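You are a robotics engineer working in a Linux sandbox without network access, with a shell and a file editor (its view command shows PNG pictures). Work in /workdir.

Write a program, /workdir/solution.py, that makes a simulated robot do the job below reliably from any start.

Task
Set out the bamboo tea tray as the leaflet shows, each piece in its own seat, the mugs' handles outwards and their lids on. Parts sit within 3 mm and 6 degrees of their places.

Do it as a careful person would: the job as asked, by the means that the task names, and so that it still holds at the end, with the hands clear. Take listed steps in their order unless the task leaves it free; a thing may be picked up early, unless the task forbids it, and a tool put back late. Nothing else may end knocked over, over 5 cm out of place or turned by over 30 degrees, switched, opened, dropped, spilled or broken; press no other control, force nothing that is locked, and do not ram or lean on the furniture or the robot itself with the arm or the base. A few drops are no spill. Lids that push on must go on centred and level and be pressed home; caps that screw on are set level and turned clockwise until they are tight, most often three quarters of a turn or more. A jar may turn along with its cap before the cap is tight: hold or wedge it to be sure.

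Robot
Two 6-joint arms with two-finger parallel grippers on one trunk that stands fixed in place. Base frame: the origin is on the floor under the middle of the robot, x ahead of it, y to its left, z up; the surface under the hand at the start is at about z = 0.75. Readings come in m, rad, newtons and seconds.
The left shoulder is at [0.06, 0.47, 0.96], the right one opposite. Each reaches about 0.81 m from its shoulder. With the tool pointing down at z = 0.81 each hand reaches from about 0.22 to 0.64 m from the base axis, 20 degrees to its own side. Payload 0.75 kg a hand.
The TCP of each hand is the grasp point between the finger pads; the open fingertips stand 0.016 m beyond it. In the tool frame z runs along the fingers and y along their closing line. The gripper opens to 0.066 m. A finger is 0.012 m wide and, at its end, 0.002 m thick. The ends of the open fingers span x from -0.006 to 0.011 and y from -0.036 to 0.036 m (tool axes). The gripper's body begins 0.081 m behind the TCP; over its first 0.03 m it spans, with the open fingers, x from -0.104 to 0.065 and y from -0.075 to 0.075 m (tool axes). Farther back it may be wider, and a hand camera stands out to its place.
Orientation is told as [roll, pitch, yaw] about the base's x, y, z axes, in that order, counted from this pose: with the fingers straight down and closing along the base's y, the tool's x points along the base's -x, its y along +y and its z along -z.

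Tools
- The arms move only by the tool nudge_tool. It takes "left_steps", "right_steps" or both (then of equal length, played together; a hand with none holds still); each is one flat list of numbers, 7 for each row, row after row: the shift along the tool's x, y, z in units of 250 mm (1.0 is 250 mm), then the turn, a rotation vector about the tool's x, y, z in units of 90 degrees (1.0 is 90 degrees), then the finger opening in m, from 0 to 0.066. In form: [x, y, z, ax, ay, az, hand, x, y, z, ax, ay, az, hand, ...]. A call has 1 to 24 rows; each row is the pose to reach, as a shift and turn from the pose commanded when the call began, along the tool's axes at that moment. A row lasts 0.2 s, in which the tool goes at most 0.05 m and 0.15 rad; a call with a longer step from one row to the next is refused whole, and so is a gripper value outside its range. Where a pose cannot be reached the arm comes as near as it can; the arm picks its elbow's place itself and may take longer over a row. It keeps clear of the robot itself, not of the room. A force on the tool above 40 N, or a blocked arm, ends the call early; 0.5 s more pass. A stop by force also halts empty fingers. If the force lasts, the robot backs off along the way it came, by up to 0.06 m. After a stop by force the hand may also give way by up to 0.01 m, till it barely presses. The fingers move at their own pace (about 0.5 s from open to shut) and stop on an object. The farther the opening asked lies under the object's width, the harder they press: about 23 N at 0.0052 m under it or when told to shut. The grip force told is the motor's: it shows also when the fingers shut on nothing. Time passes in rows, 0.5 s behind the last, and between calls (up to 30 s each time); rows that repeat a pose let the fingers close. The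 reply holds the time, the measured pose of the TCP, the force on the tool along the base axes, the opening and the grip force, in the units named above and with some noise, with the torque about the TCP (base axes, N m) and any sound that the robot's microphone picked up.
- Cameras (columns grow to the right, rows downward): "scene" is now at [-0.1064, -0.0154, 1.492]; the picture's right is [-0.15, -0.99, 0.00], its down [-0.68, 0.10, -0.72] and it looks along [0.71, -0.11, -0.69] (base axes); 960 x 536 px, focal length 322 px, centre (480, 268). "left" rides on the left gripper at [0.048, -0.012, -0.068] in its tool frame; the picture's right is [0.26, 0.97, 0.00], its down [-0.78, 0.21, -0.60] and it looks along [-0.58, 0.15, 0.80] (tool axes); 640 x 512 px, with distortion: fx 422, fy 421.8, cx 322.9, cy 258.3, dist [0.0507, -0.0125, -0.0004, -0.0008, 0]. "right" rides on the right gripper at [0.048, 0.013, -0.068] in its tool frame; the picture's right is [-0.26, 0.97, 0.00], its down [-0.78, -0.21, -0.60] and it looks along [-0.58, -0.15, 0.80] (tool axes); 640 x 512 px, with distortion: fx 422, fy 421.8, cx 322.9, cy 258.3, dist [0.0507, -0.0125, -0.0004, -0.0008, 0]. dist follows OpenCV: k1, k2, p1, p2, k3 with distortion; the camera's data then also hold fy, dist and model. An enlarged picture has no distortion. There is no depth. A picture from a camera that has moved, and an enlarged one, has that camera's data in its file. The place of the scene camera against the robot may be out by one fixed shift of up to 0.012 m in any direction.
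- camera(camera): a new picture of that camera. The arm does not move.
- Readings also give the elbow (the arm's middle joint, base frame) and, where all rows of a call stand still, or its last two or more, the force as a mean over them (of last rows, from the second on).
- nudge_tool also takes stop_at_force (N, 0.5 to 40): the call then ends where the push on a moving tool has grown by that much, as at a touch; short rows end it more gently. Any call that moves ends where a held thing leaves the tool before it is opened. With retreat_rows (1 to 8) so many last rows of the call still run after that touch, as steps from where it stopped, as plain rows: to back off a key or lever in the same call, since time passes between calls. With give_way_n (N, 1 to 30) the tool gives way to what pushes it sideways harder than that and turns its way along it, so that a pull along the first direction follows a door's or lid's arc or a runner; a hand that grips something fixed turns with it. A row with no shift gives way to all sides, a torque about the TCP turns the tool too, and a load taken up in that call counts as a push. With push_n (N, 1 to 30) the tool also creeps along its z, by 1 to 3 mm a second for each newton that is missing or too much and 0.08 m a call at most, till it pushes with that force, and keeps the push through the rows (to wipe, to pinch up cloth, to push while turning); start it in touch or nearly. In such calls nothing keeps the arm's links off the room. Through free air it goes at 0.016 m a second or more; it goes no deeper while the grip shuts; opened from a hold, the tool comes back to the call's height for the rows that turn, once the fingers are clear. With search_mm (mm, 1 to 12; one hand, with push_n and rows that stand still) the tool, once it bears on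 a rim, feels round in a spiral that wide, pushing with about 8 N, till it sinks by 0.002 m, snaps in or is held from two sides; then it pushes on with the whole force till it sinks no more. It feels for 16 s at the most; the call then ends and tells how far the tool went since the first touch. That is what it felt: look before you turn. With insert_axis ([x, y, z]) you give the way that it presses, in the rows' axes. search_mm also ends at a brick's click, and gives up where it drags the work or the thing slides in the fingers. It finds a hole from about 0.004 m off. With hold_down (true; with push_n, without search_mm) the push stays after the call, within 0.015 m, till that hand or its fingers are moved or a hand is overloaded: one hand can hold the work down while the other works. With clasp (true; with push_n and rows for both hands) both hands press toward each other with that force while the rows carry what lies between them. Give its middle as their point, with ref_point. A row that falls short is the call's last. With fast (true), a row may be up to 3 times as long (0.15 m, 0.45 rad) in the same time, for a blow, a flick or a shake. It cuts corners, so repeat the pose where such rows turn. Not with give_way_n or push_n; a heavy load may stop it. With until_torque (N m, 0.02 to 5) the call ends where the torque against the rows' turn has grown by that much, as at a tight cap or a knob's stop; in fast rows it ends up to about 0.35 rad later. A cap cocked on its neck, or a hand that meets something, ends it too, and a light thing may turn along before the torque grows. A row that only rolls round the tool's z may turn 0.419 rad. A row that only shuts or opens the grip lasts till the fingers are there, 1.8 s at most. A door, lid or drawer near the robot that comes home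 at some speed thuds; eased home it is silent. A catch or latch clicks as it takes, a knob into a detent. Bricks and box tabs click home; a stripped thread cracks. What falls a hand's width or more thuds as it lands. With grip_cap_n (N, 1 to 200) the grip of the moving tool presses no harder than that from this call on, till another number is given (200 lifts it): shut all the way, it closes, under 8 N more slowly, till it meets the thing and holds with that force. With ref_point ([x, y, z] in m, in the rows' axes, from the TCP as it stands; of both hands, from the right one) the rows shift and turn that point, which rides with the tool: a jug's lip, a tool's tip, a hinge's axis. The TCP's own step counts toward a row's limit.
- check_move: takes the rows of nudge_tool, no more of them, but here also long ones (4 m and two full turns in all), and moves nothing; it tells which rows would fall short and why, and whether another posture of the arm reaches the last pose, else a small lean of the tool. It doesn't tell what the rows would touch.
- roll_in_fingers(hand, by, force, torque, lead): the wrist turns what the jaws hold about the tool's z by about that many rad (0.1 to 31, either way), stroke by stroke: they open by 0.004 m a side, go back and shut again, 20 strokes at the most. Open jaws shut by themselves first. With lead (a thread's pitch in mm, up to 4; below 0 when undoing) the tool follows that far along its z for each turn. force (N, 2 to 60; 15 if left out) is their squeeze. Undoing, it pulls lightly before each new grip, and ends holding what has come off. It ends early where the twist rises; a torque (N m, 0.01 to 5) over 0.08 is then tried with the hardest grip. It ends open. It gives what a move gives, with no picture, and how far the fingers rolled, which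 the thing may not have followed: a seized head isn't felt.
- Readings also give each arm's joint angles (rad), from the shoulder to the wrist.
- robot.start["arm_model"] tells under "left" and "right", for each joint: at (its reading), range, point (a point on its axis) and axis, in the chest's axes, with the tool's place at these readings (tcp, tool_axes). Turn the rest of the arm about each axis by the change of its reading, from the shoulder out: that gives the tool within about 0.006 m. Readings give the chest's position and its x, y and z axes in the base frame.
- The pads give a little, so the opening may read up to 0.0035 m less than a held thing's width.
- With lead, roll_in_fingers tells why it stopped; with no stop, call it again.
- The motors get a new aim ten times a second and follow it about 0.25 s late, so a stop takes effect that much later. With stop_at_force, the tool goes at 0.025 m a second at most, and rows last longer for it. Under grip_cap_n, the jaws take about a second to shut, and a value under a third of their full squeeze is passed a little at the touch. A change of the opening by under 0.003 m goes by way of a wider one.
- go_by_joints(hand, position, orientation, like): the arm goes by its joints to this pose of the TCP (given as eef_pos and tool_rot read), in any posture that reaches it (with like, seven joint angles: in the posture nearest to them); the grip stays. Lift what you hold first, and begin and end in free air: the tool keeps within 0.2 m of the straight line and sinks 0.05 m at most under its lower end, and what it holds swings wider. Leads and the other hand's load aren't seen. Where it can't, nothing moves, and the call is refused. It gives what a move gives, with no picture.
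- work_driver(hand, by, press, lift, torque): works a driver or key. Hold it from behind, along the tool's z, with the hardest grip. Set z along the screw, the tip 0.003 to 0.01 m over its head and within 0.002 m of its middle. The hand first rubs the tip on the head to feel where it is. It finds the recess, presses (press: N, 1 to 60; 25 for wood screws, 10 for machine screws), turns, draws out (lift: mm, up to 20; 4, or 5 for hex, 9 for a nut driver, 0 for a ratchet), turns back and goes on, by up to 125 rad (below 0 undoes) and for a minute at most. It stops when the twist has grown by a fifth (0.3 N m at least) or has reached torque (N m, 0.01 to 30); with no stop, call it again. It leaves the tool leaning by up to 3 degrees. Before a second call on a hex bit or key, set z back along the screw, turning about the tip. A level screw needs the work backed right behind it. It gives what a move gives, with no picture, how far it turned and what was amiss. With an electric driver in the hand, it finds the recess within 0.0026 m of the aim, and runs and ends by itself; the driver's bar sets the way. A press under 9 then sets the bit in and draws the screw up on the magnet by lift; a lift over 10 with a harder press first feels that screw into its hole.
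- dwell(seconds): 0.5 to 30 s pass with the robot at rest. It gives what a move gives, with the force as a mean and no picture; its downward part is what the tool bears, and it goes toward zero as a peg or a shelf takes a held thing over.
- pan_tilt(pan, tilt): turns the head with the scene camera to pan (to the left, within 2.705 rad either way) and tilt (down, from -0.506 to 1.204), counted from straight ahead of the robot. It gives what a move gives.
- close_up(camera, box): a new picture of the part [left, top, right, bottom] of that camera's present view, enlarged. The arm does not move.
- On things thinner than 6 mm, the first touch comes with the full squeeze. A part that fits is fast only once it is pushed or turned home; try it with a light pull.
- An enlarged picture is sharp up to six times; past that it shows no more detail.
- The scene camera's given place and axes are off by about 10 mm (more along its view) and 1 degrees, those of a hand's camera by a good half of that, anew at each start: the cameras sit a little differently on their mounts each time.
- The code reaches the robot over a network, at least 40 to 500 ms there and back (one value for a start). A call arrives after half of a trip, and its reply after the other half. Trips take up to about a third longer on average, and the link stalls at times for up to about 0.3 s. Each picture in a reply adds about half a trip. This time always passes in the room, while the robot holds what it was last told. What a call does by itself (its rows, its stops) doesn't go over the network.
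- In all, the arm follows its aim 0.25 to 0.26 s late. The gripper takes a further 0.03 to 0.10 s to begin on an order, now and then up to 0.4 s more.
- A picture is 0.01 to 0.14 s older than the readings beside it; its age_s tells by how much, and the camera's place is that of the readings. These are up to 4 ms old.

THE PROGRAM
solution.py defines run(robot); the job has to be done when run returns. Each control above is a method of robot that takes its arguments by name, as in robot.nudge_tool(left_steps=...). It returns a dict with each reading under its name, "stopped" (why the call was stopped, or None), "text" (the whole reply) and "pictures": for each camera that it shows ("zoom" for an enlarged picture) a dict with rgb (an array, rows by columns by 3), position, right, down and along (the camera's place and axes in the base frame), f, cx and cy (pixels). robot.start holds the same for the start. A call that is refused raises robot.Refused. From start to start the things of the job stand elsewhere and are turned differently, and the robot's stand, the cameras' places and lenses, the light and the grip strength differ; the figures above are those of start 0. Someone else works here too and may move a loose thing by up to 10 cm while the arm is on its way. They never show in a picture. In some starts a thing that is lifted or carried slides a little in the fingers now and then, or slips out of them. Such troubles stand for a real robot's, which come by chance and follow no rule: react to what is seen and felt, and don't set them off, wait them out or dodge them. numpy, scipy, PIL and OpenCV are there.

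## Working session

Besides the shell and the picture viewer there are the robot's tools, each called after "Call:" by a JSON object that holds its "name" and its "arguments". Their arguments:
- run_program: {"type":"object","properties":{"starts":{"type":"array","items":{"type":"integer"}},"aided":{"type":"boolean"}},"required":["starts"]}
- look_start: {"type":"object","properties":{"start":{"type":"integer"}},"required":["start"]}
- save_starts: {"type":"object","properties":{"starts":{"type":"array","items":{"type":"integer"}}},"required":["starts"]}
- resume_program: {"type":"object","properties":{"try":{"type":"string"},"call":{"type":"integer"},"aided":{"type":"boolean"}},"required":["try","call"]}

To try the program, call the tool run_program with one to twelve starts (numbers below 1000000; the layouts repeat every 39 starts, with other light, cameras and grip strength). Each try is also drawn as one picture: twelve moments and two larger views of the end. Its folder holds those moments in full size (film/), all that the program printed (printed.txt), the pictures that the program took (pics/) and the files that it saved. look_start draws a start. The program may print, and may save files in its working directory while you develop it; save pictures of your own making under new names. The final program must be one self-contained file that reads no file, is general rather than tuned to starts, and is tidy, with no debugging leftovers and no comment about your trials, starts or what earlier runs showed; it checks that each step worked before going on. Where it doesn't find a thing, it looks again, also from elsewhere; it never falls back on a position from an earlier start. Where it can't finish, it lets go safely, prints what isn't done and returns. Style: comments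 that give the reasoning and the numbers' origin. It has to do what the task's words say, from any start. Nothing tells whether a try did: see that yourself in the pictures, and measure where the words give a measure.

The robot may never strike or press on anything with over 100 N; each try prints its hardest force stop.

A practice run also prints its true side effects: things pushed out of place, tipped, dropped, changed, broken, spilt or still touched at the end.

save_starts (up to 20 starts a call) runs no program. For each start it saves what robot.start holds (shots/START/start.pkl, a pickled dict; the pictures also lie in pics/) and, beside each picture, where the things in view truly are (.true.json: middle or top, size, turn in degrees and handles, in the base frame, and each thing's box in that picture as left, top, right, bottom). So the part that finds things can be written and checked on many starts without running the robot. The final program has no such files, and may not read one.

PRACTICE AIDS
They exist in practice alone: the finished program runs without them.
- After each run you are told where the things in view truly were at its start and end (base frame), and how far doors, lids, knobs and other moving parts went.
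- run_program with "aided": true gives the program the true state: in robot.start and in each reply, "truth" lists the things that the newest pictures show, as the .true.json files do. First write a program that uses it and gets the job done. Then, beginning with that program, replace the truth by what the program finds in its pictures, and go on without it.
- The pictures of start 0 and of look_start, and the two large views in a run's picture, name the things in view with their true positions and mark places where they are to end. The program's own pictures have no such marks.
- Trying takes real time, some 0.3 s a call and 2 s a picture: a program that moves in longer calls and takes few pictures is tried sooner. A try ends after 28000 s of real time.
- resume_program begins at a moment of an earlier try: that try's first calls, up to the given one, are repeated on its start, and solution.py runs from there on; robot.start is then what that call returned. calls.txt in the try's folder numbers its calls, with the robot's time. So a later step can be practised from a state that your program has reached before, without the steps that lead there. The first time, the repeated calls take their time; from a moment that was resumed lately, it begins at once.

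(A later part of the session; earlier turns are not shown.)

```bash
cd /workdir && cat src/l_eyes.py src/m_moves.py src/i_arm.py
```

```text
# --------------------------------------------------------------------------
# Looking with the scene camera.
# --------------------------------------------------------------------------

# Focal lengths in pixels of enlarged scene pictures; the last is the sharpest there is.
WHOLE, TILE, FINE = 700, 1200, 1900


class Eyes:
    """Takes pictures and keeps the scene up to date."""

    def __init__(self, robot, scene):
        self.robot, self.scene, self.wide = robot, scene, None

    def open(self):
        """Points the head at the counter, where it then stays, and finds the tray."""
        scene = self.scene
        for pan, tilt in ((0, 0.85), (0.25, 0.75), (-0.25, 0.75)):
            self.robot.pan_tilt(pan=pan, tilt=tilt)
            picture = self.robot.camera(camera="scene")["pictures"]["scene"]
            scene.camera.put(told_pose(picture), spreads(1.2 * DEG, [8 * MM, 8 * MM, 12 * MM]))
            self.wide, scene.home = View(picture, scene.camera), None
            for _, pixel in list(Search(self.wide, scene).spots(scene.tray.kind, 2)):
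                scene.home = self.wide.on_level(pixel, TABLE_Z + TRAY_TOP * MM)
                scene.search([self.zoom(scene.home, TILE)], [scene.tray])
                if scene.tray.known:
                    scene.home = scene.tray.pose[:3, 3].copy()
                    return
        raise Trouble("the tray was not found")

    def zoom(self, point, focal):
        box = self.wide.box_about(point, focal)
        return View(self.robot.close_up(camera="scene", box=box)["pictures"]["zoom"], self.scene.camera)

    def survey(self):
        """Checks all things against three pictures of the counter and looks for the missing.

        Seated pieces show too little from here to be given up; the hands look at those.
        """
        scene = self.scene
        views = [self.zoom(scene.home + [-0.02, y, 0.03], TILE) for y in (0, 0.38, -0.38)]
        for things in (scene.boards, scene.pieces):
            for view in views:
                scene.observe(view)
            for thing in things:
                plain = thing.misses == 0 and (thing.merit >= SURE or thing.kind.is_board)
                thing.known &= plain or thing.parent is not None
            missing = [thing for thing in things if not thing.known]
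            if missing:
                scene.search(views, missing)
            scene.tray.known = True
        if not any(arm.held for arm in scene.arms):  # else an arm hides part of the counter
            self.wide = View(self.robot.camera(camera="scene")["pictures"]["scene"], scene.camera)
            scene.chart(self.wide)

    def glance(self):
        """Tells from one picture whether the loose things that the arms leave in sight are in place."""
        view = self.zoom(self.scene.home + [-0.02, 0, 0.03], WHOLE)
        arms = widened(silhouette(view, [body for arm in self.scene.arms for body in arm.veils()]), 12)
        for thing in self.scene.things():
            hidden = view.sample(view.pixels(apply(thing.pose, thing.kind.skin))[None], arms).mean()
            if thing.parent is None and hidden < 0.2 and self.scene.follow(view, thing) is False:
                if thing.misses and not self.scene.follow(self.zoom(thing.middle, TILE), thing):
                    return False
        return True

    def check(self, arm, piece, closely=True, watcher=None):
        """Looks at a piece from a hand, from the other if it watches, and from the head.

        Tells whether it is as thought, or None if no camera has it in sight.
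        """
        scene, foot = self.scene, piece.pose[:3, 3] + 10 * MM * Z
        verdicts, views = [], []
        for camera in filter(None, (arm, watcher)):
            views.append(camera.view(None if camera is arm else foot))
            verdicts.append(scene.observe(views[-1]).get(piece))
        if closely or not any(verdicts):
            views.append(self.zoom(foot, FINE))
            verdicts.append(scene.observe(views[-1]).get(piece))
        if any(verdicts) or False not in verdicts:
            return any(verdicts) or None
        return arm.held is piece and any(scene.refind_held(view, piece) for view in views)


# --------------------------------------------------------------------------
# Getting about with the arms, and looking with their cameras.
# --------------------------------------------------------------------------

# Out of the scene camera's sight of the counter, and clear of the wall beside it.
PARKED = {side: pose_of(FINGERS_DOWN, [0.24, 1.04 * SHOULDER[side][1], 1.13]) for side in SIDES}


def hoisted(arm, pose, height):
    """Joint readings from a pose straight up to a height, drawn in and tipped where the arm must."""
    rise, path = max(height - pose[2, 3], 0), []
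    for lift in np.linspace(0, rise, int(np.ceil(rise / 0.09)) + 1):
        wrist = pose[:3, 3] + lift * Z - WRIST_TO_TCP * pose[:3, 2] - SHOULDER[arm.side]
        over = np.linalg.norm(wrist[:2]) - np.sqrt((ARM_SPAN - 3 * MM) ** 2 - wrist[2] ** 2)
        inward = max(over, 0) * unit(wrist * [1, 1, 0])
        path.append(arm.linkage.readings_for(shifted(pose, lift * Z - inward))[0])
    return list(np.clip(np.unwrap(path, axis=0), *JOINT_RANGE))


class Moves:
    APART = 0.3  # in y, of an idle hand from the middle and from a working one; each spans 0.11 m

    def __init__(self, robot, scene, rng):
        self.robot, self.scene, self.rng = robot, scene, rng
        self.arms = {arm.side: arm for arm in scene.arms}

    def travel(self, arm, pose):
        """Goes up, across and down, as low as is safe, so that what slips does not fall far."""
        terrain = Terrain(self.scene, [arm.held])
        points = hand_points(arm.side, round(max(arm.opening, arm.width), 2))
        if arm.held:
            points = np.vstack([points, apply(inv(arm.pose) @ arm.held.pose, arm.held.kind.skin)])
        tried = []
        for height in np.arange(0.8, 1.08, 0.02):
            up, down = (hoisted(arm, end, height) for end in (arm.pose, pose))
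            across = np.linspace(up[-1], down[-1], int(np.abs(down[-1] - up[-1]).max() / 0.04) + 2)
            tools = np.array([arm.linkage.at(joints)[0] for joints in across])
            tried.append((terrain.headroom(tools, points)[:, 4].min(), up[1:] + down[::-1]))
            if tried[-1][0] > 15 * MM:
                break
        arm.move(max(tried, key=lambda entry: entry[0])[1], Arm.TRAVEL)
        if arm.held:
            arm.held.loosen(arm.held.nudge(0.4))

    @staticmethod
    def is_parked(arm):
        return np.linalg.norm(arm.miss(PARKED[arm.side])) < 0.06

    def park(self, arm):
        if not self.is_parked(arm):
            self.travel(arm, PARKED[arm.side])
            self.resync(arm)

    def make_way_for(self, arm, point):
        """Parks the other hand, unless it watches from its own side and far from a point."""
        other = self.arms[other_side(arm.side)]
        aside = np.sign(SHOULDER[other.side][1]) * (other.pose[1, 3] - np.array([0, point[1]]))
        if np.any(aside < self.APART):
            self.park(other)

    def resync(self, arm):
        """Rows count from an aim that is never told; a move by joints makes it known again."""
        joints = joints_for(arm.side, PARKED[arm.side])[0]
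        for lift in (0, 0.03, -0.03):
            with contextlib.suppress(self.robot.Refused):
                return arm.jump(joints - [0, lift, 0, 0, 0, 0])

    def aimed_at(self, arm, point, ranges):
        """Random tool poses that have a point at these distances beyond and between the fingertips."""
        bearing, lean, roll = self.rng.uniform([-np.pi, 0, -np.pi], [np.pi, 0.8, np.pi],
                                               (len(ranges), 3)).T
        tools = np.tile(np.eye(4), (len(ranges), 1, 1))
        tools[:, :3, :3] = about(2, bearing) @ about(1, lean) @ FINGERS_DOWN @ about(2, roll)
        sights = apply(arm.mount, np.outer(ranges, [0, -0.12, 1]))
        return shifted(tools, point - np.einsum("nij,nj->ni", tools[:, :3, :3], sights))

    def vantage(self, point, arms):
        """Takes an open hand to where its camera has a point before it, and returns the view."""
        count, terrain, found = 600, Terrain(self.scene), []
        for arm in arms:
            tools = self.aimed_at(arm, point, np.full(count, 0.24))
            cost = effort(arm.side, tools) + self.rng.uniform(0, 0.7, count) + 0.5 * self.is_parked(arm)
            for index in np.argsort(cost)[:min(np.isfinite(cost).sum(), 40)]:
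                if terrain.headroom(tools[index, None], hand_points(arm.side, WIDE_OPEN))[0, 4] > 30 * MM:
                    found.append((cost[index], arm, tools[index]))
                    break
        if not found:
            return None
        _, arm, tool = min(found, key=lambda entry: entry[0])
        self.park(self.arms[other_side(arm.side)])
        arm.opening = WIDE_OPEN
        self.travel(arm, tool)
        return arm.view()

    def post_watcher(self, worker, tool, points):
        """Takes the idle hand to where it sees some points while the worker's is at a tool pose.

        A hand's own fingers hide the foot of what they hold, and its arm hides it from the head.
        """
        arm, middle = self.arms[other_side(worker.side)], points.mean(axis=0)
        tools = self.aimed_at(arm, middle, self.rng.uniform(0.25, 0.8, 6000))
        aside = np.sign(SHOULDER[arm.side][1]) * (tools[:, 1, 3, None] - [0, middle[1]])
        tools = tools[np.all(aside > self.APART + 0.02, axis=1) & (tools[:, 0, 3] > 0.25)]
        pixel = arm.wide.pixels(middle)
        if np.all(np.abs(pixel - arm.wide.centre - [0, -60]) < [60, 110]) and not self.is_parked(arm):
            tools = np.vstack([arm.pose[None], tools])
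        eyes = spread_over(tools, arm.mount[None, :3, 3])[:, 0]
        cost = (0.5 * effort(arm.side, tools) + 2 * np.linalg.norm(eyes - middle, axis=1)
                + np.minimum(10 * np.linalg.norm(tools[:, :3, 3] - arm.pose[:3, 3], axis=1), 0.5))
        terrain, solids = Terrain(self.scene, [worker.held]), hand_solids(worker.side, worker.width)
        chosen = np.argsort(cost)[:min(np.isfinite(cost).sum(), 80)]
        room = terrain.headroom(tools[chosen], hand_points(arm.side, WIDE_OPEN))[:, 4]
        chosen = chosen[room > 30 * MM]
        for index in chosen:
            rays = points + np.arange(6, 260, 6)[:, None, None] * MM * unit(eyes[index] - points)
            barred = ((rays[..., 2] < terrain.levels[terrain.cells(rays), 0])
                      | (distances(solids, apply(inv(tool), rays.reshape(-1, 3))) < 0).reshape(len(rays), -1))
            cost[index] += 4 * barred.any(axis=0).mean()
        if not len(chosen):
            return None
        best = tools[chosen[np.argmin(cost[chosen])]]
        if not np.array_equal(best, arm.pose):
            arm.opening = WIDE_OPEN
            self.travel(arm, best)
        return arm

    def calibrate(self, arm):
        """Learns how a hand and its camera truly lie, from the fingers and the boards in its view."""
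        toward, views = np.sign(SHOULDER[arm.side][1]), []
        for x, y in ((-0.03, 0.06), (-0.05, 0.0), (0.02, 0.1), (0.0, 0.3), (-0.1, 0.33)):
            view = self.vantage(self.scene.home + [x, toward * y, 0.02], [arm])
            if view:
                views.append(view)
                self.scene.observe(view)
        if views:
            self.scene.follow_fingers(views, arm)

    def look_for(self, piece):
        """Whether any of a few looks from other sides finds a piece where it is thought to be."""
        views = (self.vantage(piece.middle, self.scene.arms) for _ in range(3))
        return any(view and self.scene.observe(view).get(piece) for view in views)

    def hunt(self, wanted):
        """Looks from close by at some pieces, and over the whole counter for those not surely found."""
        for piece in wanted:
            view = piece.known and self.vantage(piece.middle, self.scene.arms)
            if view:
                self.scene.observe(view)
                self.scene.refind(view, piece)
        for x, y in itertools.product((0.08, -0.11), (0.3, 0.45, 0.15, 0, -0.15, -0.3, -0.45)):
            view = (any(not piece.known or piece.merit < SURE for piece in wanted)
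                    and self.vantage(self.scene.home + [x, y, 0], self.scene.arms))
            if view:
                self.scene.observe(view)
                doubtful = [piece for piece in wanted if piece.known and piece.merit < SURE]
                for piece in doubtful:
                    piece.known = False
                self.scene.search([view], [piece for piece in wanted if not piece.known],
                                  max([0.6] + [piece.merit for piece in doubtful]))
                for piece in doubtful:
                    piece.known = True
        for piece in wanted:  # nothing on the counter looks more like it
            piece.merit = SURE


# --------------------------------------------------------------------------
# Moving an arm.  Paths are laid out in joint readings, and each joint is aimed
# beyond its goal by as much as weight and friction will hold it back.
# --------------------------------------------------------------------------

class Trouble(Exception):
    """A step did not go as planned; the scene has to be looked at anew."""


class Lag:
    """How far each joint comes to rest from its aim: a sag, less a band along the way it moved.

    Both grow with the weight's torque.  The usual values (mrad, and mrad per N m) are from
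    stepping each joint to and fro; they are refined after every move through free air.
    """

    USUAL = np.array([[0, 0, 2.5, 0], [1.1, 3.28, 8, 1.55], [-2, 2.4, 3, 1.8],
                      [0, 10, 3, 5], [-1, 9, 3.5, 5], [0, 20, 4.5, 0]]) * 1e-3
    SPREAD = 0.2 * np.abs(USUAL) + [1e-3, 0, 3e-4, 0]
    DRIFT = np.array([0.2, 0.7, 0.5, 0.3, 0.3, 0.3]) * 1e-3  # what the model misses, per 0.2 rad
    SCATTER = np.array([1.5, 2, 4.5, 3, 4, 4]) * 1e-3  # of the same move, made many times

    def __init__(self):
        self.values = self.USUAL.copy()
        self.cov = self.SPREAD[:, None] ** 2 * np.eye(4)

    @staticmethod
    def terms(torques, ways):
        return np.column_stack([np.ones(6), torques, -ways, -ways * np.abs(torques)])

    def at(self, torques, ways):
        return np.sum(self.terms(torques, ways) * self.values, axis=1)

    def learn(self, torques, ways, lag, travel):
        self.cov[:, [0, 2], [0, 2]] += self.DRIFT[:, None] ** 2 * min(travel / 0.2 + 0.1, 2)
        terms = self.terms(torques, ways) * np.abs(ways)[:, None]
        carried = np.einsum("jab,jb->ja", self.cov, terms)
        gain = carried / (np.sum(carried * terms, axis=1) + self.SCATTER ** 2)[:, None]
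        self.values += gain * np.clip(lag - self.at(torques, ways), -0.01, 0.01)[:, None]
        self.cov -= gain[:, :, None] * carried[:, None]


def read_joints(reading, side):
    """Joint angles from both readings, whose noise (0.6 mrad; 1 mrad and 0.3 mm) is independent."""
    joints = np.array(reading[side + "_joint angles"])[[0, 1, 3, 4, 5, 6]] * READING_SIGN[side]
    return blended(side, joints, read_pose(reading, side), np.repeat([1e-3, 0.3 * MM], 3))


def blended(side, joints, pose, noise):
    tool, axes, places = chain(side, joints)
    slopes = np.linalg.solve(twist_map(tool), joint_twists(axes, places)) / noise[:, None]
    miss = six_of(inv(tool) @ pose) / noise
    return joints + np.linalg.solve(slopes.T @ slopes + np.eye(6) / 6e-4 ** 2, slopes.T @ miss)


@functools.lru_cache(maxsize=8)
def finger_mesh(opening):
    return Mesh(both_fingers(finger_patches(), opening))


@functools.lru_cache(maxsize=8)
def finger_root_mesh(opening):
    """The roots are rounded along x, which shows this close to the lens."""
    (low_x, inner, low_z), (high_x, outer, high_z) = FINGER_ROOT
    outline = oblong((low_x + high_x) / 2, (low_z + high_z) / 2, high_x - low_x, high_z - low_z, 9.9)
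    return Mesh(both_fingers(lofted([np.insert(outline, 1, y, axis=1) for y in (outer, inner)], BLACK),
                             opening))


class Arm:
    # Joint changes that move the fingertips by under 0.2 mm are not worth the friction's scatter.
    DEADBAND = np.array([0.4, 0.6, 0.5, 1.2, 1.0, 2.0]) * 1e-3
    TRAVEL, APPROACH, CREEP = 30 * MM, 10 * MM, 2.5 * MM  # per row of 0.2 s

    def __init__(self, robot, belief, side):
        self.robot, self.side = robot, side
        self.linkage = Linkage(belief, side, read_joints(robot.start, side))
        self.mount = inv(chain(side, self.joints)[0]) @ told_pose(robot.start["pictures"][side])
        self.camera = Frame(belief)
        self.camera.put(self.pose @ self.mount, spreads(0.6 * DEG, [4 * MM, 4 * MM, 8 * MM]),
                        self.linkage)
        self.wide = View(robot.start["pictures"][side], self.camera)
        self.lag = Lag()
        self.aim = self.joints  # what the motors were last told, as joint angles
        self.opening = self.width = WIDE_OPEN  # as asked, and as read
        self.held, self.held_width = None, 0.0
        self.time = 0.0

    @property
    def joints(self):
        return self.linkage.joints

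    @property
    def pose(self):
        return self.linkage.pose

    def fingers(self):
        return Body(finger_mesh(round(max(self.width, 0), 4)), self.pose)

    def veils(self):
        """The arm's parts, as far as they hide things."""
        parts = [Body(HANDS[self.side], self.pose, True),
                 Body(finger_root_mesh(round(self.width, 3)), self.pose, True)]
        for start, end in zip(self.linkage.places[1:3], self.linkage.places[2:4]):
            parts.append(Body(LIMB, pose_of(upright_turn(unit(end - start)).T, start), True))
        return parts + [self.fingers()]

    def read(self, reply):
        self.linkage.note(read_joints(reply, self.side))
        self.width, self.time = reply[self.side + "_width"], reply["time"]

    def view(self, point=None):
        """A picture from the hand, enlarged to some 0.25 m about a point if one is given.

        Its told place is the arm's freshest and finest reading.
        """
        if point is None:
            picture = self.robot.camera(camera=self.side)["pictures"][self.side]
        else:
            focal = np.clip(self.wide.local(point)[2] * self.wide.size[0] / 0.25, 500, 1900)
            box = self.wide.box_about(point, focal)
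            picture = self.robot.close_up(camera=self.side, box=box)["pictures"]["zoom"]
        told = told_pose(picture) @ inv(self.mount)
        self.linkage.note(blended(self.side, self.joints, told, np.repeat([1e-4, 0.03 * MM], 3)))
        return View(picture, self.camera)

    def jump(self, joints):
        """Goes through free air by the robot's own path, after which the aim is exactly known."""
        pose = chain(self.side, joints)[0]
        angles = Rotation.from_matrix(pose[:3, :3] @ FINGERS_DOWN).as_euler("xyz")
        reply = self.robot.go_by_joints(
            hand=self.side, position=pose[:3, 3].tolist(), orientation=angles.tolist(),
            like=np.insert(joints * READING_SIGN[self.side], 2, 0).tolist())
        self.aim = joints
        self.read(reply)

    def play(self, aims):
        """Sends aims as rows, cut so that none passes the limits of 0.05 m and 0.15 rad."""
        poses, rows, aims = [chain(self.side, self.aim)[0]], [], list(np.clip(aims, *JOINT_RANGE))
        for start, end in zip([self.aim] + aims, aims):
            pose = chain(self.side, end)[0]
            parts = int(max(np.linalg.norm(pose[:3, 3] - poses[-1][:3, 3]) / 0.046,
                            turn_angle(pose, poses[-1]) / 0.135)) + 1
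            rows += list(np.linspace(start, end, parts + 1)[1:])
            poses.append(pose)
        while rows:
            back = inv(chain(self.side, self.aim)[0])
            steps = [six_of(back @ chain(self.side, row)[0]) for row in rows[:24]]
            steps = list(itertools.takewhile(lambda step: np.linalg.norm(step[:3]) < 1.5, steps))
            numbers = [float(number) for step in steps for number in
                       (*step[3:] / 0.25, *step[:3] / (np.pi / 2), self.opening)]
            try:
                reply = self.robot.nudge_tool(**{self.side + "_steps": numbers})
            except self.robot.Refused as refusal:
                raise Trouble(str(refusal)) from None
            self.aim, rows = rows[len(steps) - 1], rows[len(steps):]
            self.read(reply)
            # The hand trails by some 20 mm at most; a stop or a pose out of reach moves the aim itself.
            trail = six_of(inv(chain(self.side, self.aim)[0]) @ chain(self.side, self.joints)[0])
            if reply["stopped"] or np.linalg.norm(trail / np.repeat([0.2, 45 * MM], 3)) > 1:
                self.aim = self.joints
                raise Trouble(reply["stopped"] or f"the {self.side} arm did not follow")
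        if self.has_lost_it():
            raise Trouble(f"the {self.held.name} left the {self.side} hand")

    def has_lost_it(self):
        """A piece that swivels between the pads changes their width too, but not by so much."""
        return self.held and self.width < min(0.4 * self.held_width, self.held_width - 1 * MM)

    def aim_for(self, joints, ways):
        return joints - self.lag.at(weight_torques(*chain(self.side, joints), self.linkage.load), ways)

    def move(self, path, pace, free=True):
        """Passes through some joint readings, and comes to rest on the last.

        A joint that is left straining creeps on for seconds, so the last row takes the strain off.
        """
        points = [self.joints]
        for end in path:
            a, b = chain(self.side, points[-1])[0], chain(self.side, end)[0]
            parts = max(np.linalg.norm(b[:3, 3] - a[:3, 3]) / pace,
                        max(turn_angle(a, b), np.abs(end - points[-1]).max()) / (4 * pace))
            marks = np.linspace(0, 1, int(parts + 0.9) + 1)[1:]
            if pace > self.APPROACH and len(marks):  # ease out, lest the arm cut the corner
                marks = np.append(marks[:-1], 1 - np.array([0.35, 0.08, 0]) / len(marks))
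            points += [points[-1] + mark * (end - points[-1]) for mark in marks]
        points = np.array(points + [path[-1]])
        moving = np.ptp(points, axis=0) > self.DEADBAND
        ways, aims = np.zeros(6), []
        for start, end in zip(points, points[1:]):
            ways = np.where(np.abs(end - start) > 1e-5, np.sign(end - start), ways) * moving
            if not aims and pace <= self.APPROACH:
                aims.append(self.aim_for(start, ways))
            aims.append(self.aim_for(end, ways))
        self.play(aims + aims[-1:] + [self.aim_for(path[-1], np.zeros(6))])
        if free and np.array_equal(np.clip(aims[-1], *JOINT_RANGE), aims[-1]):
            self.lag.learn(self.linkage.torques, ways, self.joints - aims[-1],
                           np.ptp(points, axis=0).max())

    def glide(self, poses, pace, free=True):
        """Takes the hand along straight lines through some true poses."""
        path, last = [], self.pose
        for pose in poses:
            parts = int(np.linalg.norm(pose[:3, 3] - last[:3, 3]) / min(pace, 15 * MM)
                        + turn_angle(pose, last) / 0.1) + 1
            path += [self.linkage.readings_for(between(last, pose, (k + 1) / parts))[0]
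                     for k in range(parts)]
            last = pose
        self.move(path, pace, free)

    def miss(self, pose, point=PAD):
        """From where a point of the hand is to where it would be at a pose."""
        return apply(pose, point) - apply(self.pose, point)

    def settle(self, pose, within, point=PAD, rounds=4):
        """Corrects in small steps till a point of the hand is sideways close enough to its place."""
        for _ in range(rounds):
            miss = self.miss(pose, point)
            if np.linalg.norm(miss[:2]) > within or abs(miss[2]) > 1.3 * MM:
                self.glide([pose], self.APPROACH)

    def reach_in(self, near, pose):
        """Brings the open fingers about a thing, without pressing on if one lands on it."""
        self.settle(near, 1.2 * MM, rounds=2)
        self.glide([pose], 1.5 * self.CREEP, free=False)
        if np.linalg.norm(self.miss(pose)) > 6 * MM:
            raise Trouble(f"the {self.side} hand was held up")
        self.settle(pose, 1.2 * MM, rounds=2)

    def set_fingers(self, opening):
        self.opening = float(np.clip(opening, 0, WIDE_OPEN))
        self.play([self.aim] * 2)

    def let_go(self, opening):
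        self.held, self.linkage.load = None, 0.0
        self.set_fingers(opening)
```

```bash
cd /workdir && cat src/h_scene.py
```

```text
# --------------------------------------------------------------------------
# The scene: all things, kept up to date from the pictures.
# --------------------------------------------------------------------------

PIECES = (["red carton", "yellow carton", "green carton", "mug", "mug", "organiser"]
          + ["infuser"] * 2 + ["lid"] * 2 + ["spoon"] * 2 + ["milk"] * 2
          + ["sugar stick"] * 2 + ["coffee stick"] * 2 + ["divider"] * 2)  # the plainest to see first
# The counter's working area, in m about where the tray first lies.
COUNTER_LOW, COUNTER_HIGH = np.array([-0.24, -0.66]), np.array([0.27, 0.64])
BASE_PLATE = (0.2, 0.84)  # the front and the top of the plate that carries the arms
CONFIRMED = 0.5  # support of a true fit is 0.6 to 1; that of a chance fit stays under 0.45
SURE = 0.75  # the merit of nine in ten true finds is higher; that of a look-alike stays lower


def fingers_alone(views):
    """A view that shows black what is dark in all of several views, and the rest like the counter."""
    light = np.max([view.soft.sum(axis=2) for view in views], axis=0)
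    bright = cv2.threshold(np.uint8(np.clip(35 * np.log(light + 1), 0, 255)), 0, 1, cv2.THRESH_OTSU)[1]
    labels = cv2.connectedComponents(bright)[1]
    ground = np.uint8(labels == np.bincount(labels[bright > 0]).argmax())
    # Along the outline the grey levels are kept, which place it to a part of a pixel.
    darkest, lightest = cv2.erode(light, np.ones((7, 7))), widened(light, 3)
    rim = widened(ground, 2) > cv2.erode(ground, np.ones((5, 5)))
    share = np.where(rim, (light - darkest) / (lightest - darkest + 1), ground)
    view = copy.copy(views[-1])
    view.soft = np.float32(BLACK + share[..., None] * np.subtract(COUNTER, BLACK))
    return view


def print_contrasts(view, piece, bodies):
    """How ragged a picture is across a piece's print, and where that would be were it upended."""
    lines = np.array([piece.kind.inked, piece.kind.inked * [1, 1, -1] + 2 * piece.mesh.middle])
    points = apply(piece.pose, lines)
    pixels, depths = view.pixels(points), view.local(points)[..., 2]
    flat = pixels.reshape(-1, 2)
    shown = Sight(view, bodies, flat).cast(flat)[0].reshape(depths.shape) > depths - 1 * MM
    facing = unit(lines[0].mean(axis=1) * [1, 1, 0]) @ unit(apply(inv(piece.pose), view.pose[:3, 3]))
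    sharp = np.linalg.norm(np.diff(pixels, axis=2), axis=-1).min(axis=(0, 2)) > 1.5
    usable = (shown & view.inside(pixels)).all(axis=(0, 2)) & (facing > 0.5) & sharp
    if usable.sum() < 3:
        return 0.0, 0.0
    steps = [np.abs(np.diff(log_colour(view.sample(half[usable])).mean(axis=2))) for half in pixels]
    return tuple(np.median(half, axis=1).mean() for half in steps)  # a shadow's edge is a single step


class Scene:
    def __init__(self):
        self.belief = Belief()
        self.camera = Frame(self.belief)
        self.boards = [Thing(self.belief, KINDS[name]) for name in ("tray", "left mat", "right mat")]
        self.tray, self.right_mat = self.boards[0], self.boards[2]
        self.pieces = [Thing(self.belief, KINDS[name]) for name in PIECES]
        self.arms = []
        self.home = None  # where the tray was first seen
        self.clutter = self.suspected = self.open_ground = None  # by the terrain's cells; see chart

    def things(self):
        return [thing for thing in self.boards + self.pieces if thing.known]

    def bodies(self, but=None):
        return ([thing for thing in self.things() if thing is not but]
                + [body for arm in self.arms for body in arm.veils()])

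    def on_counter(self, points):
        if self.home is None:
            return np.all(np.abs(points[..., :2] - [0.55, 0]) < [0.45, 0.8], axis=-1)
        local = points[..., :2] - self.home[:2]
        return np.all((local > COUNTER_LOW) & (local < COUNTER_HIGH), axis=-1)

    def ground(self, points):
        """The height of the counter or board under each point; pockets count as filled."""
        height = np.full(len(points), TABLE_Z)
        for board in self.boards:
            if board.known:
                local = apply(inv(board.pose), points)
                for _, middle, half in board.kind.solids:
                    over = np.all(np.abs(local - middle)[:, :2] < half[:2], axis=1)
                    height[over] = np.maximum(height[over], TABLE_Z + middle[2] + half[2])
        return height

    def gap(self, kind, pose):
        """How far a thing could sink before it met the counter or a board."""
        points = apply(pose, kind.skin)
        return (points[:, 2] - (TABLE_Z if kind.is_board else self.ground(points))).min()

    def has_room(self, kind, pose):
        """Whether a thing could be there: on the counter, and not inside another of its class."""
        points = apply(pose, kind.skin)
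        if kind.is_board:
            side = {"tray": 0, "left mat": 1, "right mat": -1}[kind.name]
            return side == 0 or side * (pose[1, 3] - self.home[1]) > 0.2
        gaps = [distances(other.kind.solids, apply(inv(other.pose), points))
                for other in self.pieces if other.known]
        return self.on_counter(pose[:3, 3]) and all(gap.min() > -6 * MM and np.mean(gap < 2 * MM) < 0.25
                                                    for gap in gaps)

    def take(self, view, thing, fit):
        # Model and lens errors are about 0.15 mm.  The distance follows from the size in the
        # picture, which blur and model may put out by twice that.
        sight = apply(inv(fit.pose), view.pose[:3, 3]) - thing.mesh.middle
        floor = thing.slack(0.15 * MM / thing.mesh.radius, 0.15 * MM)
        floor[3:, 3:] += np.outer(sight, sight) * (0.3 * MM / thing.mesh.radius) ** 2
        self.belief.absorb(view.camera, thing, fit, floor)
        thing.misses = 0

    def follow(self, view, thing):
        """Checks a thing against a picture and refines the estimate; None if it is out of sight."""
        others = self.bodies(but=thing)
        doubt = self.belief.doubt(view.camera, thing)
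        fit = Fit(view, thing.mesh, thing.pose, doubt + thing.nudge(0.4), others)
        if fit.count < Fit.FEWEST:
            return None
        push = thing.nudge(1.5 if thing.lodged and thing.name != "mug" else 4.0)
        if fit.presence < 0.7:  # it may have been pushed, or have slid in the fingers
            second = Fit(view, thing.mesh, thing.pose, doubt + push, others)
            if second.presence > fit.presence + 0.12 and second.score() > 1.2 * fit.score():
                fit = second
        thing.fit = fit
        if fit.presence < CONFIRMED:
            thing.misses += fit.count > 0.3 * fit.total and fit.presence < 0.4
            return False
        blur = doubt + thing.nudge(0.2)
        surprise = fit.offset @ fit.info @ np.linalg.solve(np.eye(6) + blur @ fit.info, fit.offset)
        if surprise > 20:
            thing.loosen(0.6 * push)
        self.take(view, thing, fit)
        if thing.name == "mug":
            self.read_handle(view, thing, others)
        elif thing.kind.inked is not None and not thing.oriented and not thing.lodged:
            self.read_print(view, thing, others)
        return True

    @staticmethod
    def read_print(view, piece, others):
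        """Tells top from foot.  The print's contrast is 0.07 or more, a plain face's under 0.035."""
        contrasts = print_contrasts(view, piece, [piece] + others)
        piece.oriented = max(contrasts) > 2.5 * min(contrasts) + 0.03
        if piece.oriented and contrasts[1] > contrasts[0]:
            piece.put(piece.pose @ piece.kind.upended, piece.nudge(1.0), piece.parent, view.camera)

    def read_handle(self, view, mug, others):
        """Tells which way a mug's handle points; its round body fits a picture at any turn."""
        if view.focal * 10 * MM < 8 * view.local(mug.middle)[2]:  # the handle is under 8 pixels thick
            return
        others = others + [Body(CUP, mug.pose)]
        prior = spreads(np.array([0.3, 0.3, 6]) * DEG, 0.4 * MM, 45 * MM * Z)
        own = Fit(view, HANDLE, mug.pose, prior, others)
        if mug.oriented and (own.count < 0.25 * own.total or own.presence > 0.55):
            best = own
        else:
            best = max([own] + [Fit(view, HANDLE, mug.pose @ twin, prior, others) for twin in mug.kind.twins],
                       key=Fit.score)
        if best.presence > 0.62 and best.count > max(0.25 * best.total, 35):
            turned_by = turn_vector((inv(mug.pose) @ best.pose)[:3, :3])[2]
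            if abs(turned_by) > 3 * DEG:
                mug.local = mug.local @ pose_of(turn(turned_by * Z))
                mug.loosen(spreads(2 * DEG * Z, 0) + mug.nudge(0.5))
            mug.oriented = True

    def refind(self, view, piece):
        """Tries other poses of a loose piece on a close picture; tells whether it is there at all."""
        kind, piece.known = piece.kind, False
        search, fits = Search(view, self), []
        own = search.tried(kind, piece.pose, spreads(2 * DEG, 1 * MM, piece.mesh.middle))
        # From afar, a piece that seems to lie on its side or its back is often mistaken.
        unsure = own.presence < 0.6 or piece.pose[2, 2] < 0.8 or max(piece.merit, own.merit) < SURE
        for stage in range(3 * unsure):
            if max((fit.merit for fit in fits), default=0) < kind.usual - 0.05:
                fits += self.candidates([search], kind, 1, stage, piece.middle)
        best = max(fits, key=Fit.evidence, default=own)
        if best.merit > 0.6 and best.presence > own.presence + 0.05:
            own, merit = best, piece.merit
            self.enter(view, piece, best)
            piece.merit = merit
        piece.merit, piece.known = max(piece.merit, own.merit), own.presence > CONFIRMED
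        return piece.known

    def refind_held(self, view, piece):
        """Tries a held piece swivelled and slid in the fingers; tells whether it was found."""
        tool, others = piece.parent.pose, self.bodies(but=piece)
        fits = [Fit(view, piece.mesh, shifted(turned_about(piece.pose, apply(tool, PAD), angle * tool[:3, 1]),
                                              -slide * Z), piece.nudge(4.0), others)
                for angle in np.arange(-60, 61, 12) * DEG for slide in (0, 8 * MM)]
        best = max(fits, key=Fit.score)
        found = best.support > 0.6 and best.presence > 0.72  # of so many tries, one may pass 0.6 by chance
        if found:
            piece.put(best.pose, piece.nudge(3.0), piece.parent)
            self.follow(view, piece)
        return found

    def follow_fingers(self, views, arm):
        """The empty fingers, alike in several of a hand's pictures, tell how its camera sits."""
        view, fingers = fingers_alone(views), arm.fingers()
        doubt = self.belief.doubt(view.camera, arm.linkage) + spreads(0.003, 2 * MM)
        # From a wrong distance only one finger would be matched, so several are tried.
        fit = max((Fit(view, fingers.mesh, shifted(fingers.pose, depth * MM * view.pose[:3, 2]), doubt, [])
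                   for depth in (-10, 0, 10)), key=lambda fit: fit.support)
        if fit.support > 0.45:
            self.belief.absorb(view.camera, arm.linkage, fit, spreads(0.004, 0.3 * MM))
        return fit.support > 0.45

    def observe(self, view):
        """Follows all that a picture shows, from the largest down, which steadies the camera."""
        def size(thing):
            pixels = view.pixels(apply(thing.pose, thing.kind.skin))
            depth = view.local(thing.middle)[2]
            share = view.inside(pixels).mean()
            return share * thing.mesh.radius / max(depth, 0.05) if depth > 0 else 0.0

        sizes = {thing: size(thing) for thing in self.things()}
        return {thing: self.follow(view, thing) for thing in sorted(sizes, key=lambda t: -sizes[t])
                if sizes[thing] * view.focal > 7}

    def enter(self, view, thing, fit):
        """Takes a newly found thing into the estimate."""
        if thing.kind.is_board:  # it lies flat on the counter, which tells the camera's height and tilt
            yaw = np.arctan2(fit.pose[1, 0], fit.pose[0, 0])
            pose = pose_of(turn(yaw * Z), np.append(fit.pose[:2, 3], TABLE_Z))
            thing.put(pose, spreads([5e-4, 5e-4, 0.3], [0.3, 0.3, 0.1 * MM]))
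        else:
            thing.put(fit.pose, thing.slack(10 * DEG, 4 * MM), beside=view.camera)
            thing.oriented = self.is_held_fast(thing)
        thing.merit, fit.pull = fit.merit, np.zeros(6)
        self.take(view, thing, fit)

    def holders(self, kind):
        """The places on the right mat that keep sticks and dividers upright."""
        places = RACK_HOLES if "stick" in kind.name else DIVIDER_SLOTS if kind.name == "divider" else []
        return [self.right_mat.pose @ pose_of(pos=np.array([x, y, MAT_TOP]) * MM)
                for x, y in places if self.right_mat.known]

    def is_held_fast(self, piece):
        return piece.parent is not None or any(np.linalg.norm(place[:3, 3] - piece.pose[:3, 3]) < 5 * MM
                                               for place in self.holders(piece.kind))

    def chart(self, view):
        """Charts from a wide picture how high other things may stand, and where the counter is bare.

        Nothing can stand higher on a spot than the picture shows something foreign above it.
        Where a known thing hides the spot itself, such a height is only suspected.
        """
        known = widened(silhouette(view, self.bodies()), 3) > 0
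        around = (widened(silhouette(view, [self.tray]), 45) > 0) & ~known
        light, hue = brightness_and_hue(log_colour(cv2.GaussianBlur(view.soft, (0, 0), 0.7)))
        light, hue = light - np.median(light[around]), hue - np.median(hue[around], axis=0)
        rough = np.hypot(*(cv2.Sobel(light, cv2.CV_32F, k, 1 - k) / 8 for k in (0, 1)))
        foreign = ((np.abs(light + 0.1) > 0.5) | (np.linalg.norm(hue, axis=2) > 0.13)
                   | (rough > 0.045)) & ~known
        foreign = cv2.morphologyEx(foreign.astype(np.uint8), cv2.MORPH_CLOSE, np.ones((7, 7)))
        # Bare counter runs on to the tray; a patch of its colour inside an outline does not.
        labels = cv2.connectedComponents(1 - foreign, connectivity=4)[1]
        foreign = labels != np.bincount(labels[around & (foreign == 0)]).argmax()
        shown = np.where(known, 0, np.where(foreign, 1, -1)).astype(np.float32)
        step = 3
        grid = np.moveaxis(np.indices(np.array(Terrain.SHAPE) // step), 0, -1) * step + 1
        grid = Terrain.CORNER + Terrain.CELL * grid
        rises = np.arange(0, 0.3, 6 * MM)
        columns = np.array([cv2.remap(shown, view.pixels(np.dstack(
            [grid, np.full(grid.shape[:2], TABLE_Z + rise)])).astype(np.float32), None, cv2.INTER_NEAREST)
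            for rise in rises])
        standing = np.array([np.cumsum(gaps, axis=0) < 2 for gaps in (columns <= 0, columns < 0)])
        heights = TABLE_Z + np.max(rises[:, None, None] * (standing & (columns > 0)), axis=1)
        heights[:, grid[..., 0] < self.home[0] + COUNTER_LOW[0] + 0.03] = TABLE_Z
        heights[:, grid[..., 0] < BASE_PLATE[0]] = BASE_PLATE[1]
        bare = cv2.erode(((columns[0] <= 0) & self.on_counter(grid)).astype(np.uint8), np.ones((5, 5)))
        self.clutter, self.suspected, self.open_ground = (
            np.kron(cells, np.ones((step, step), cells.dtype)) for cells in (*np.float32(heights), bare > 0))
        for thing, cells in itertools.product(self.things(), (self.clutter, self.suspected)):
            # Where a known thing stands, nothing else does.
            corners = (apply(thing.pose, thing.mesh.points)[:, :2] - Terrain.CORNER) / Terrain.CELL
            outline = cv2.convexHull(np.round(corners[:, ::-1]).astype(np.int32))
            cv2.fillConvexPoly(cells, outline, TABLE_Z)
            cv2.polylines(cells, [outline], True, TABLE_Z, 13)

    def search(self, views, wanted, weakest=0.52):
        """Looks for things that are not known, taking plain cases first so that they hide less."""
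        searches = [Search(view, self) for view in views]
        doubtful = {thing.kind: [] for thing in wanted}

        def accept(kind, fit, least):
            missing = [thing for thing in wanted if thing.kind is kind and not thing.known]
            if missing and fit.merit > max(least, weakest) and self.has_room(kind, fit.pose):
                missing[0].fit = fit
                self.enter(fit.view, missing[0], fit)
                for search in searches:
                    search.cover(missing[:1])
            return all(thing.known for thing in missing)

        for stage in (0, 0, 1, 2):
            for kind in doubtful:
                count = sum(thing.kind is kind and not thing.known for thing in wanted)
                for fit in self.candidates(searches, kind, count, stage):
                    doubtful[kind].append(fit)
                    if accept(kind, fit, kind.usual - 0.1):
                        break
            for kind, fits in doubtful.items() if stage else ():
                for fit in sorted(fits, key=Fit.evidence, reverse=True):
                    accept(kind, fit, kind.usual - 0.2 if stage == 1 else 0)

    def candidates(self, searches, kind, count, stage, near=None):
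        """Fits of a kind of thing, from the most promising spots on; only those near a point, if given."""
        def wanted(place):
            return near is None or np.linalg.norm(place - near) < 45 * MM + kind.mesh.radius

        if not count:
            return
        for pose in self.holders(kind) if stage == 0 else ():
            if near is None or np.linalg.norm((pose[:3, 3] - near)[:2]) < 20 * MM:
                yield max((search.tried(kind, pose, spreads(2 * DEG, 1 * MM)) for search in searches),
                          key=lambda fit: fit.merit)
        spots = [(promise, pixel, search) for search in searches
                 for promise, pixel in search.spots(kind, count + 3)]
        tried = []
        for _, pixel, search in sorted(spots, key=lambda spot: -spot[0]):
            place = search.view.on_level(pixel, TABLE_Z + kind.mesh.middle[2])
            if (len(tried) < count + 3 and search.free[int(pixel[1]), int(pixel[0])] and wanted(place)
                    and all(np.linalg.norm(place - other) > kind.girth / 3 for other in tried)):
                tried.append(place)
                yield from filter(None, [search.best(kind, pixel, stage)])
```

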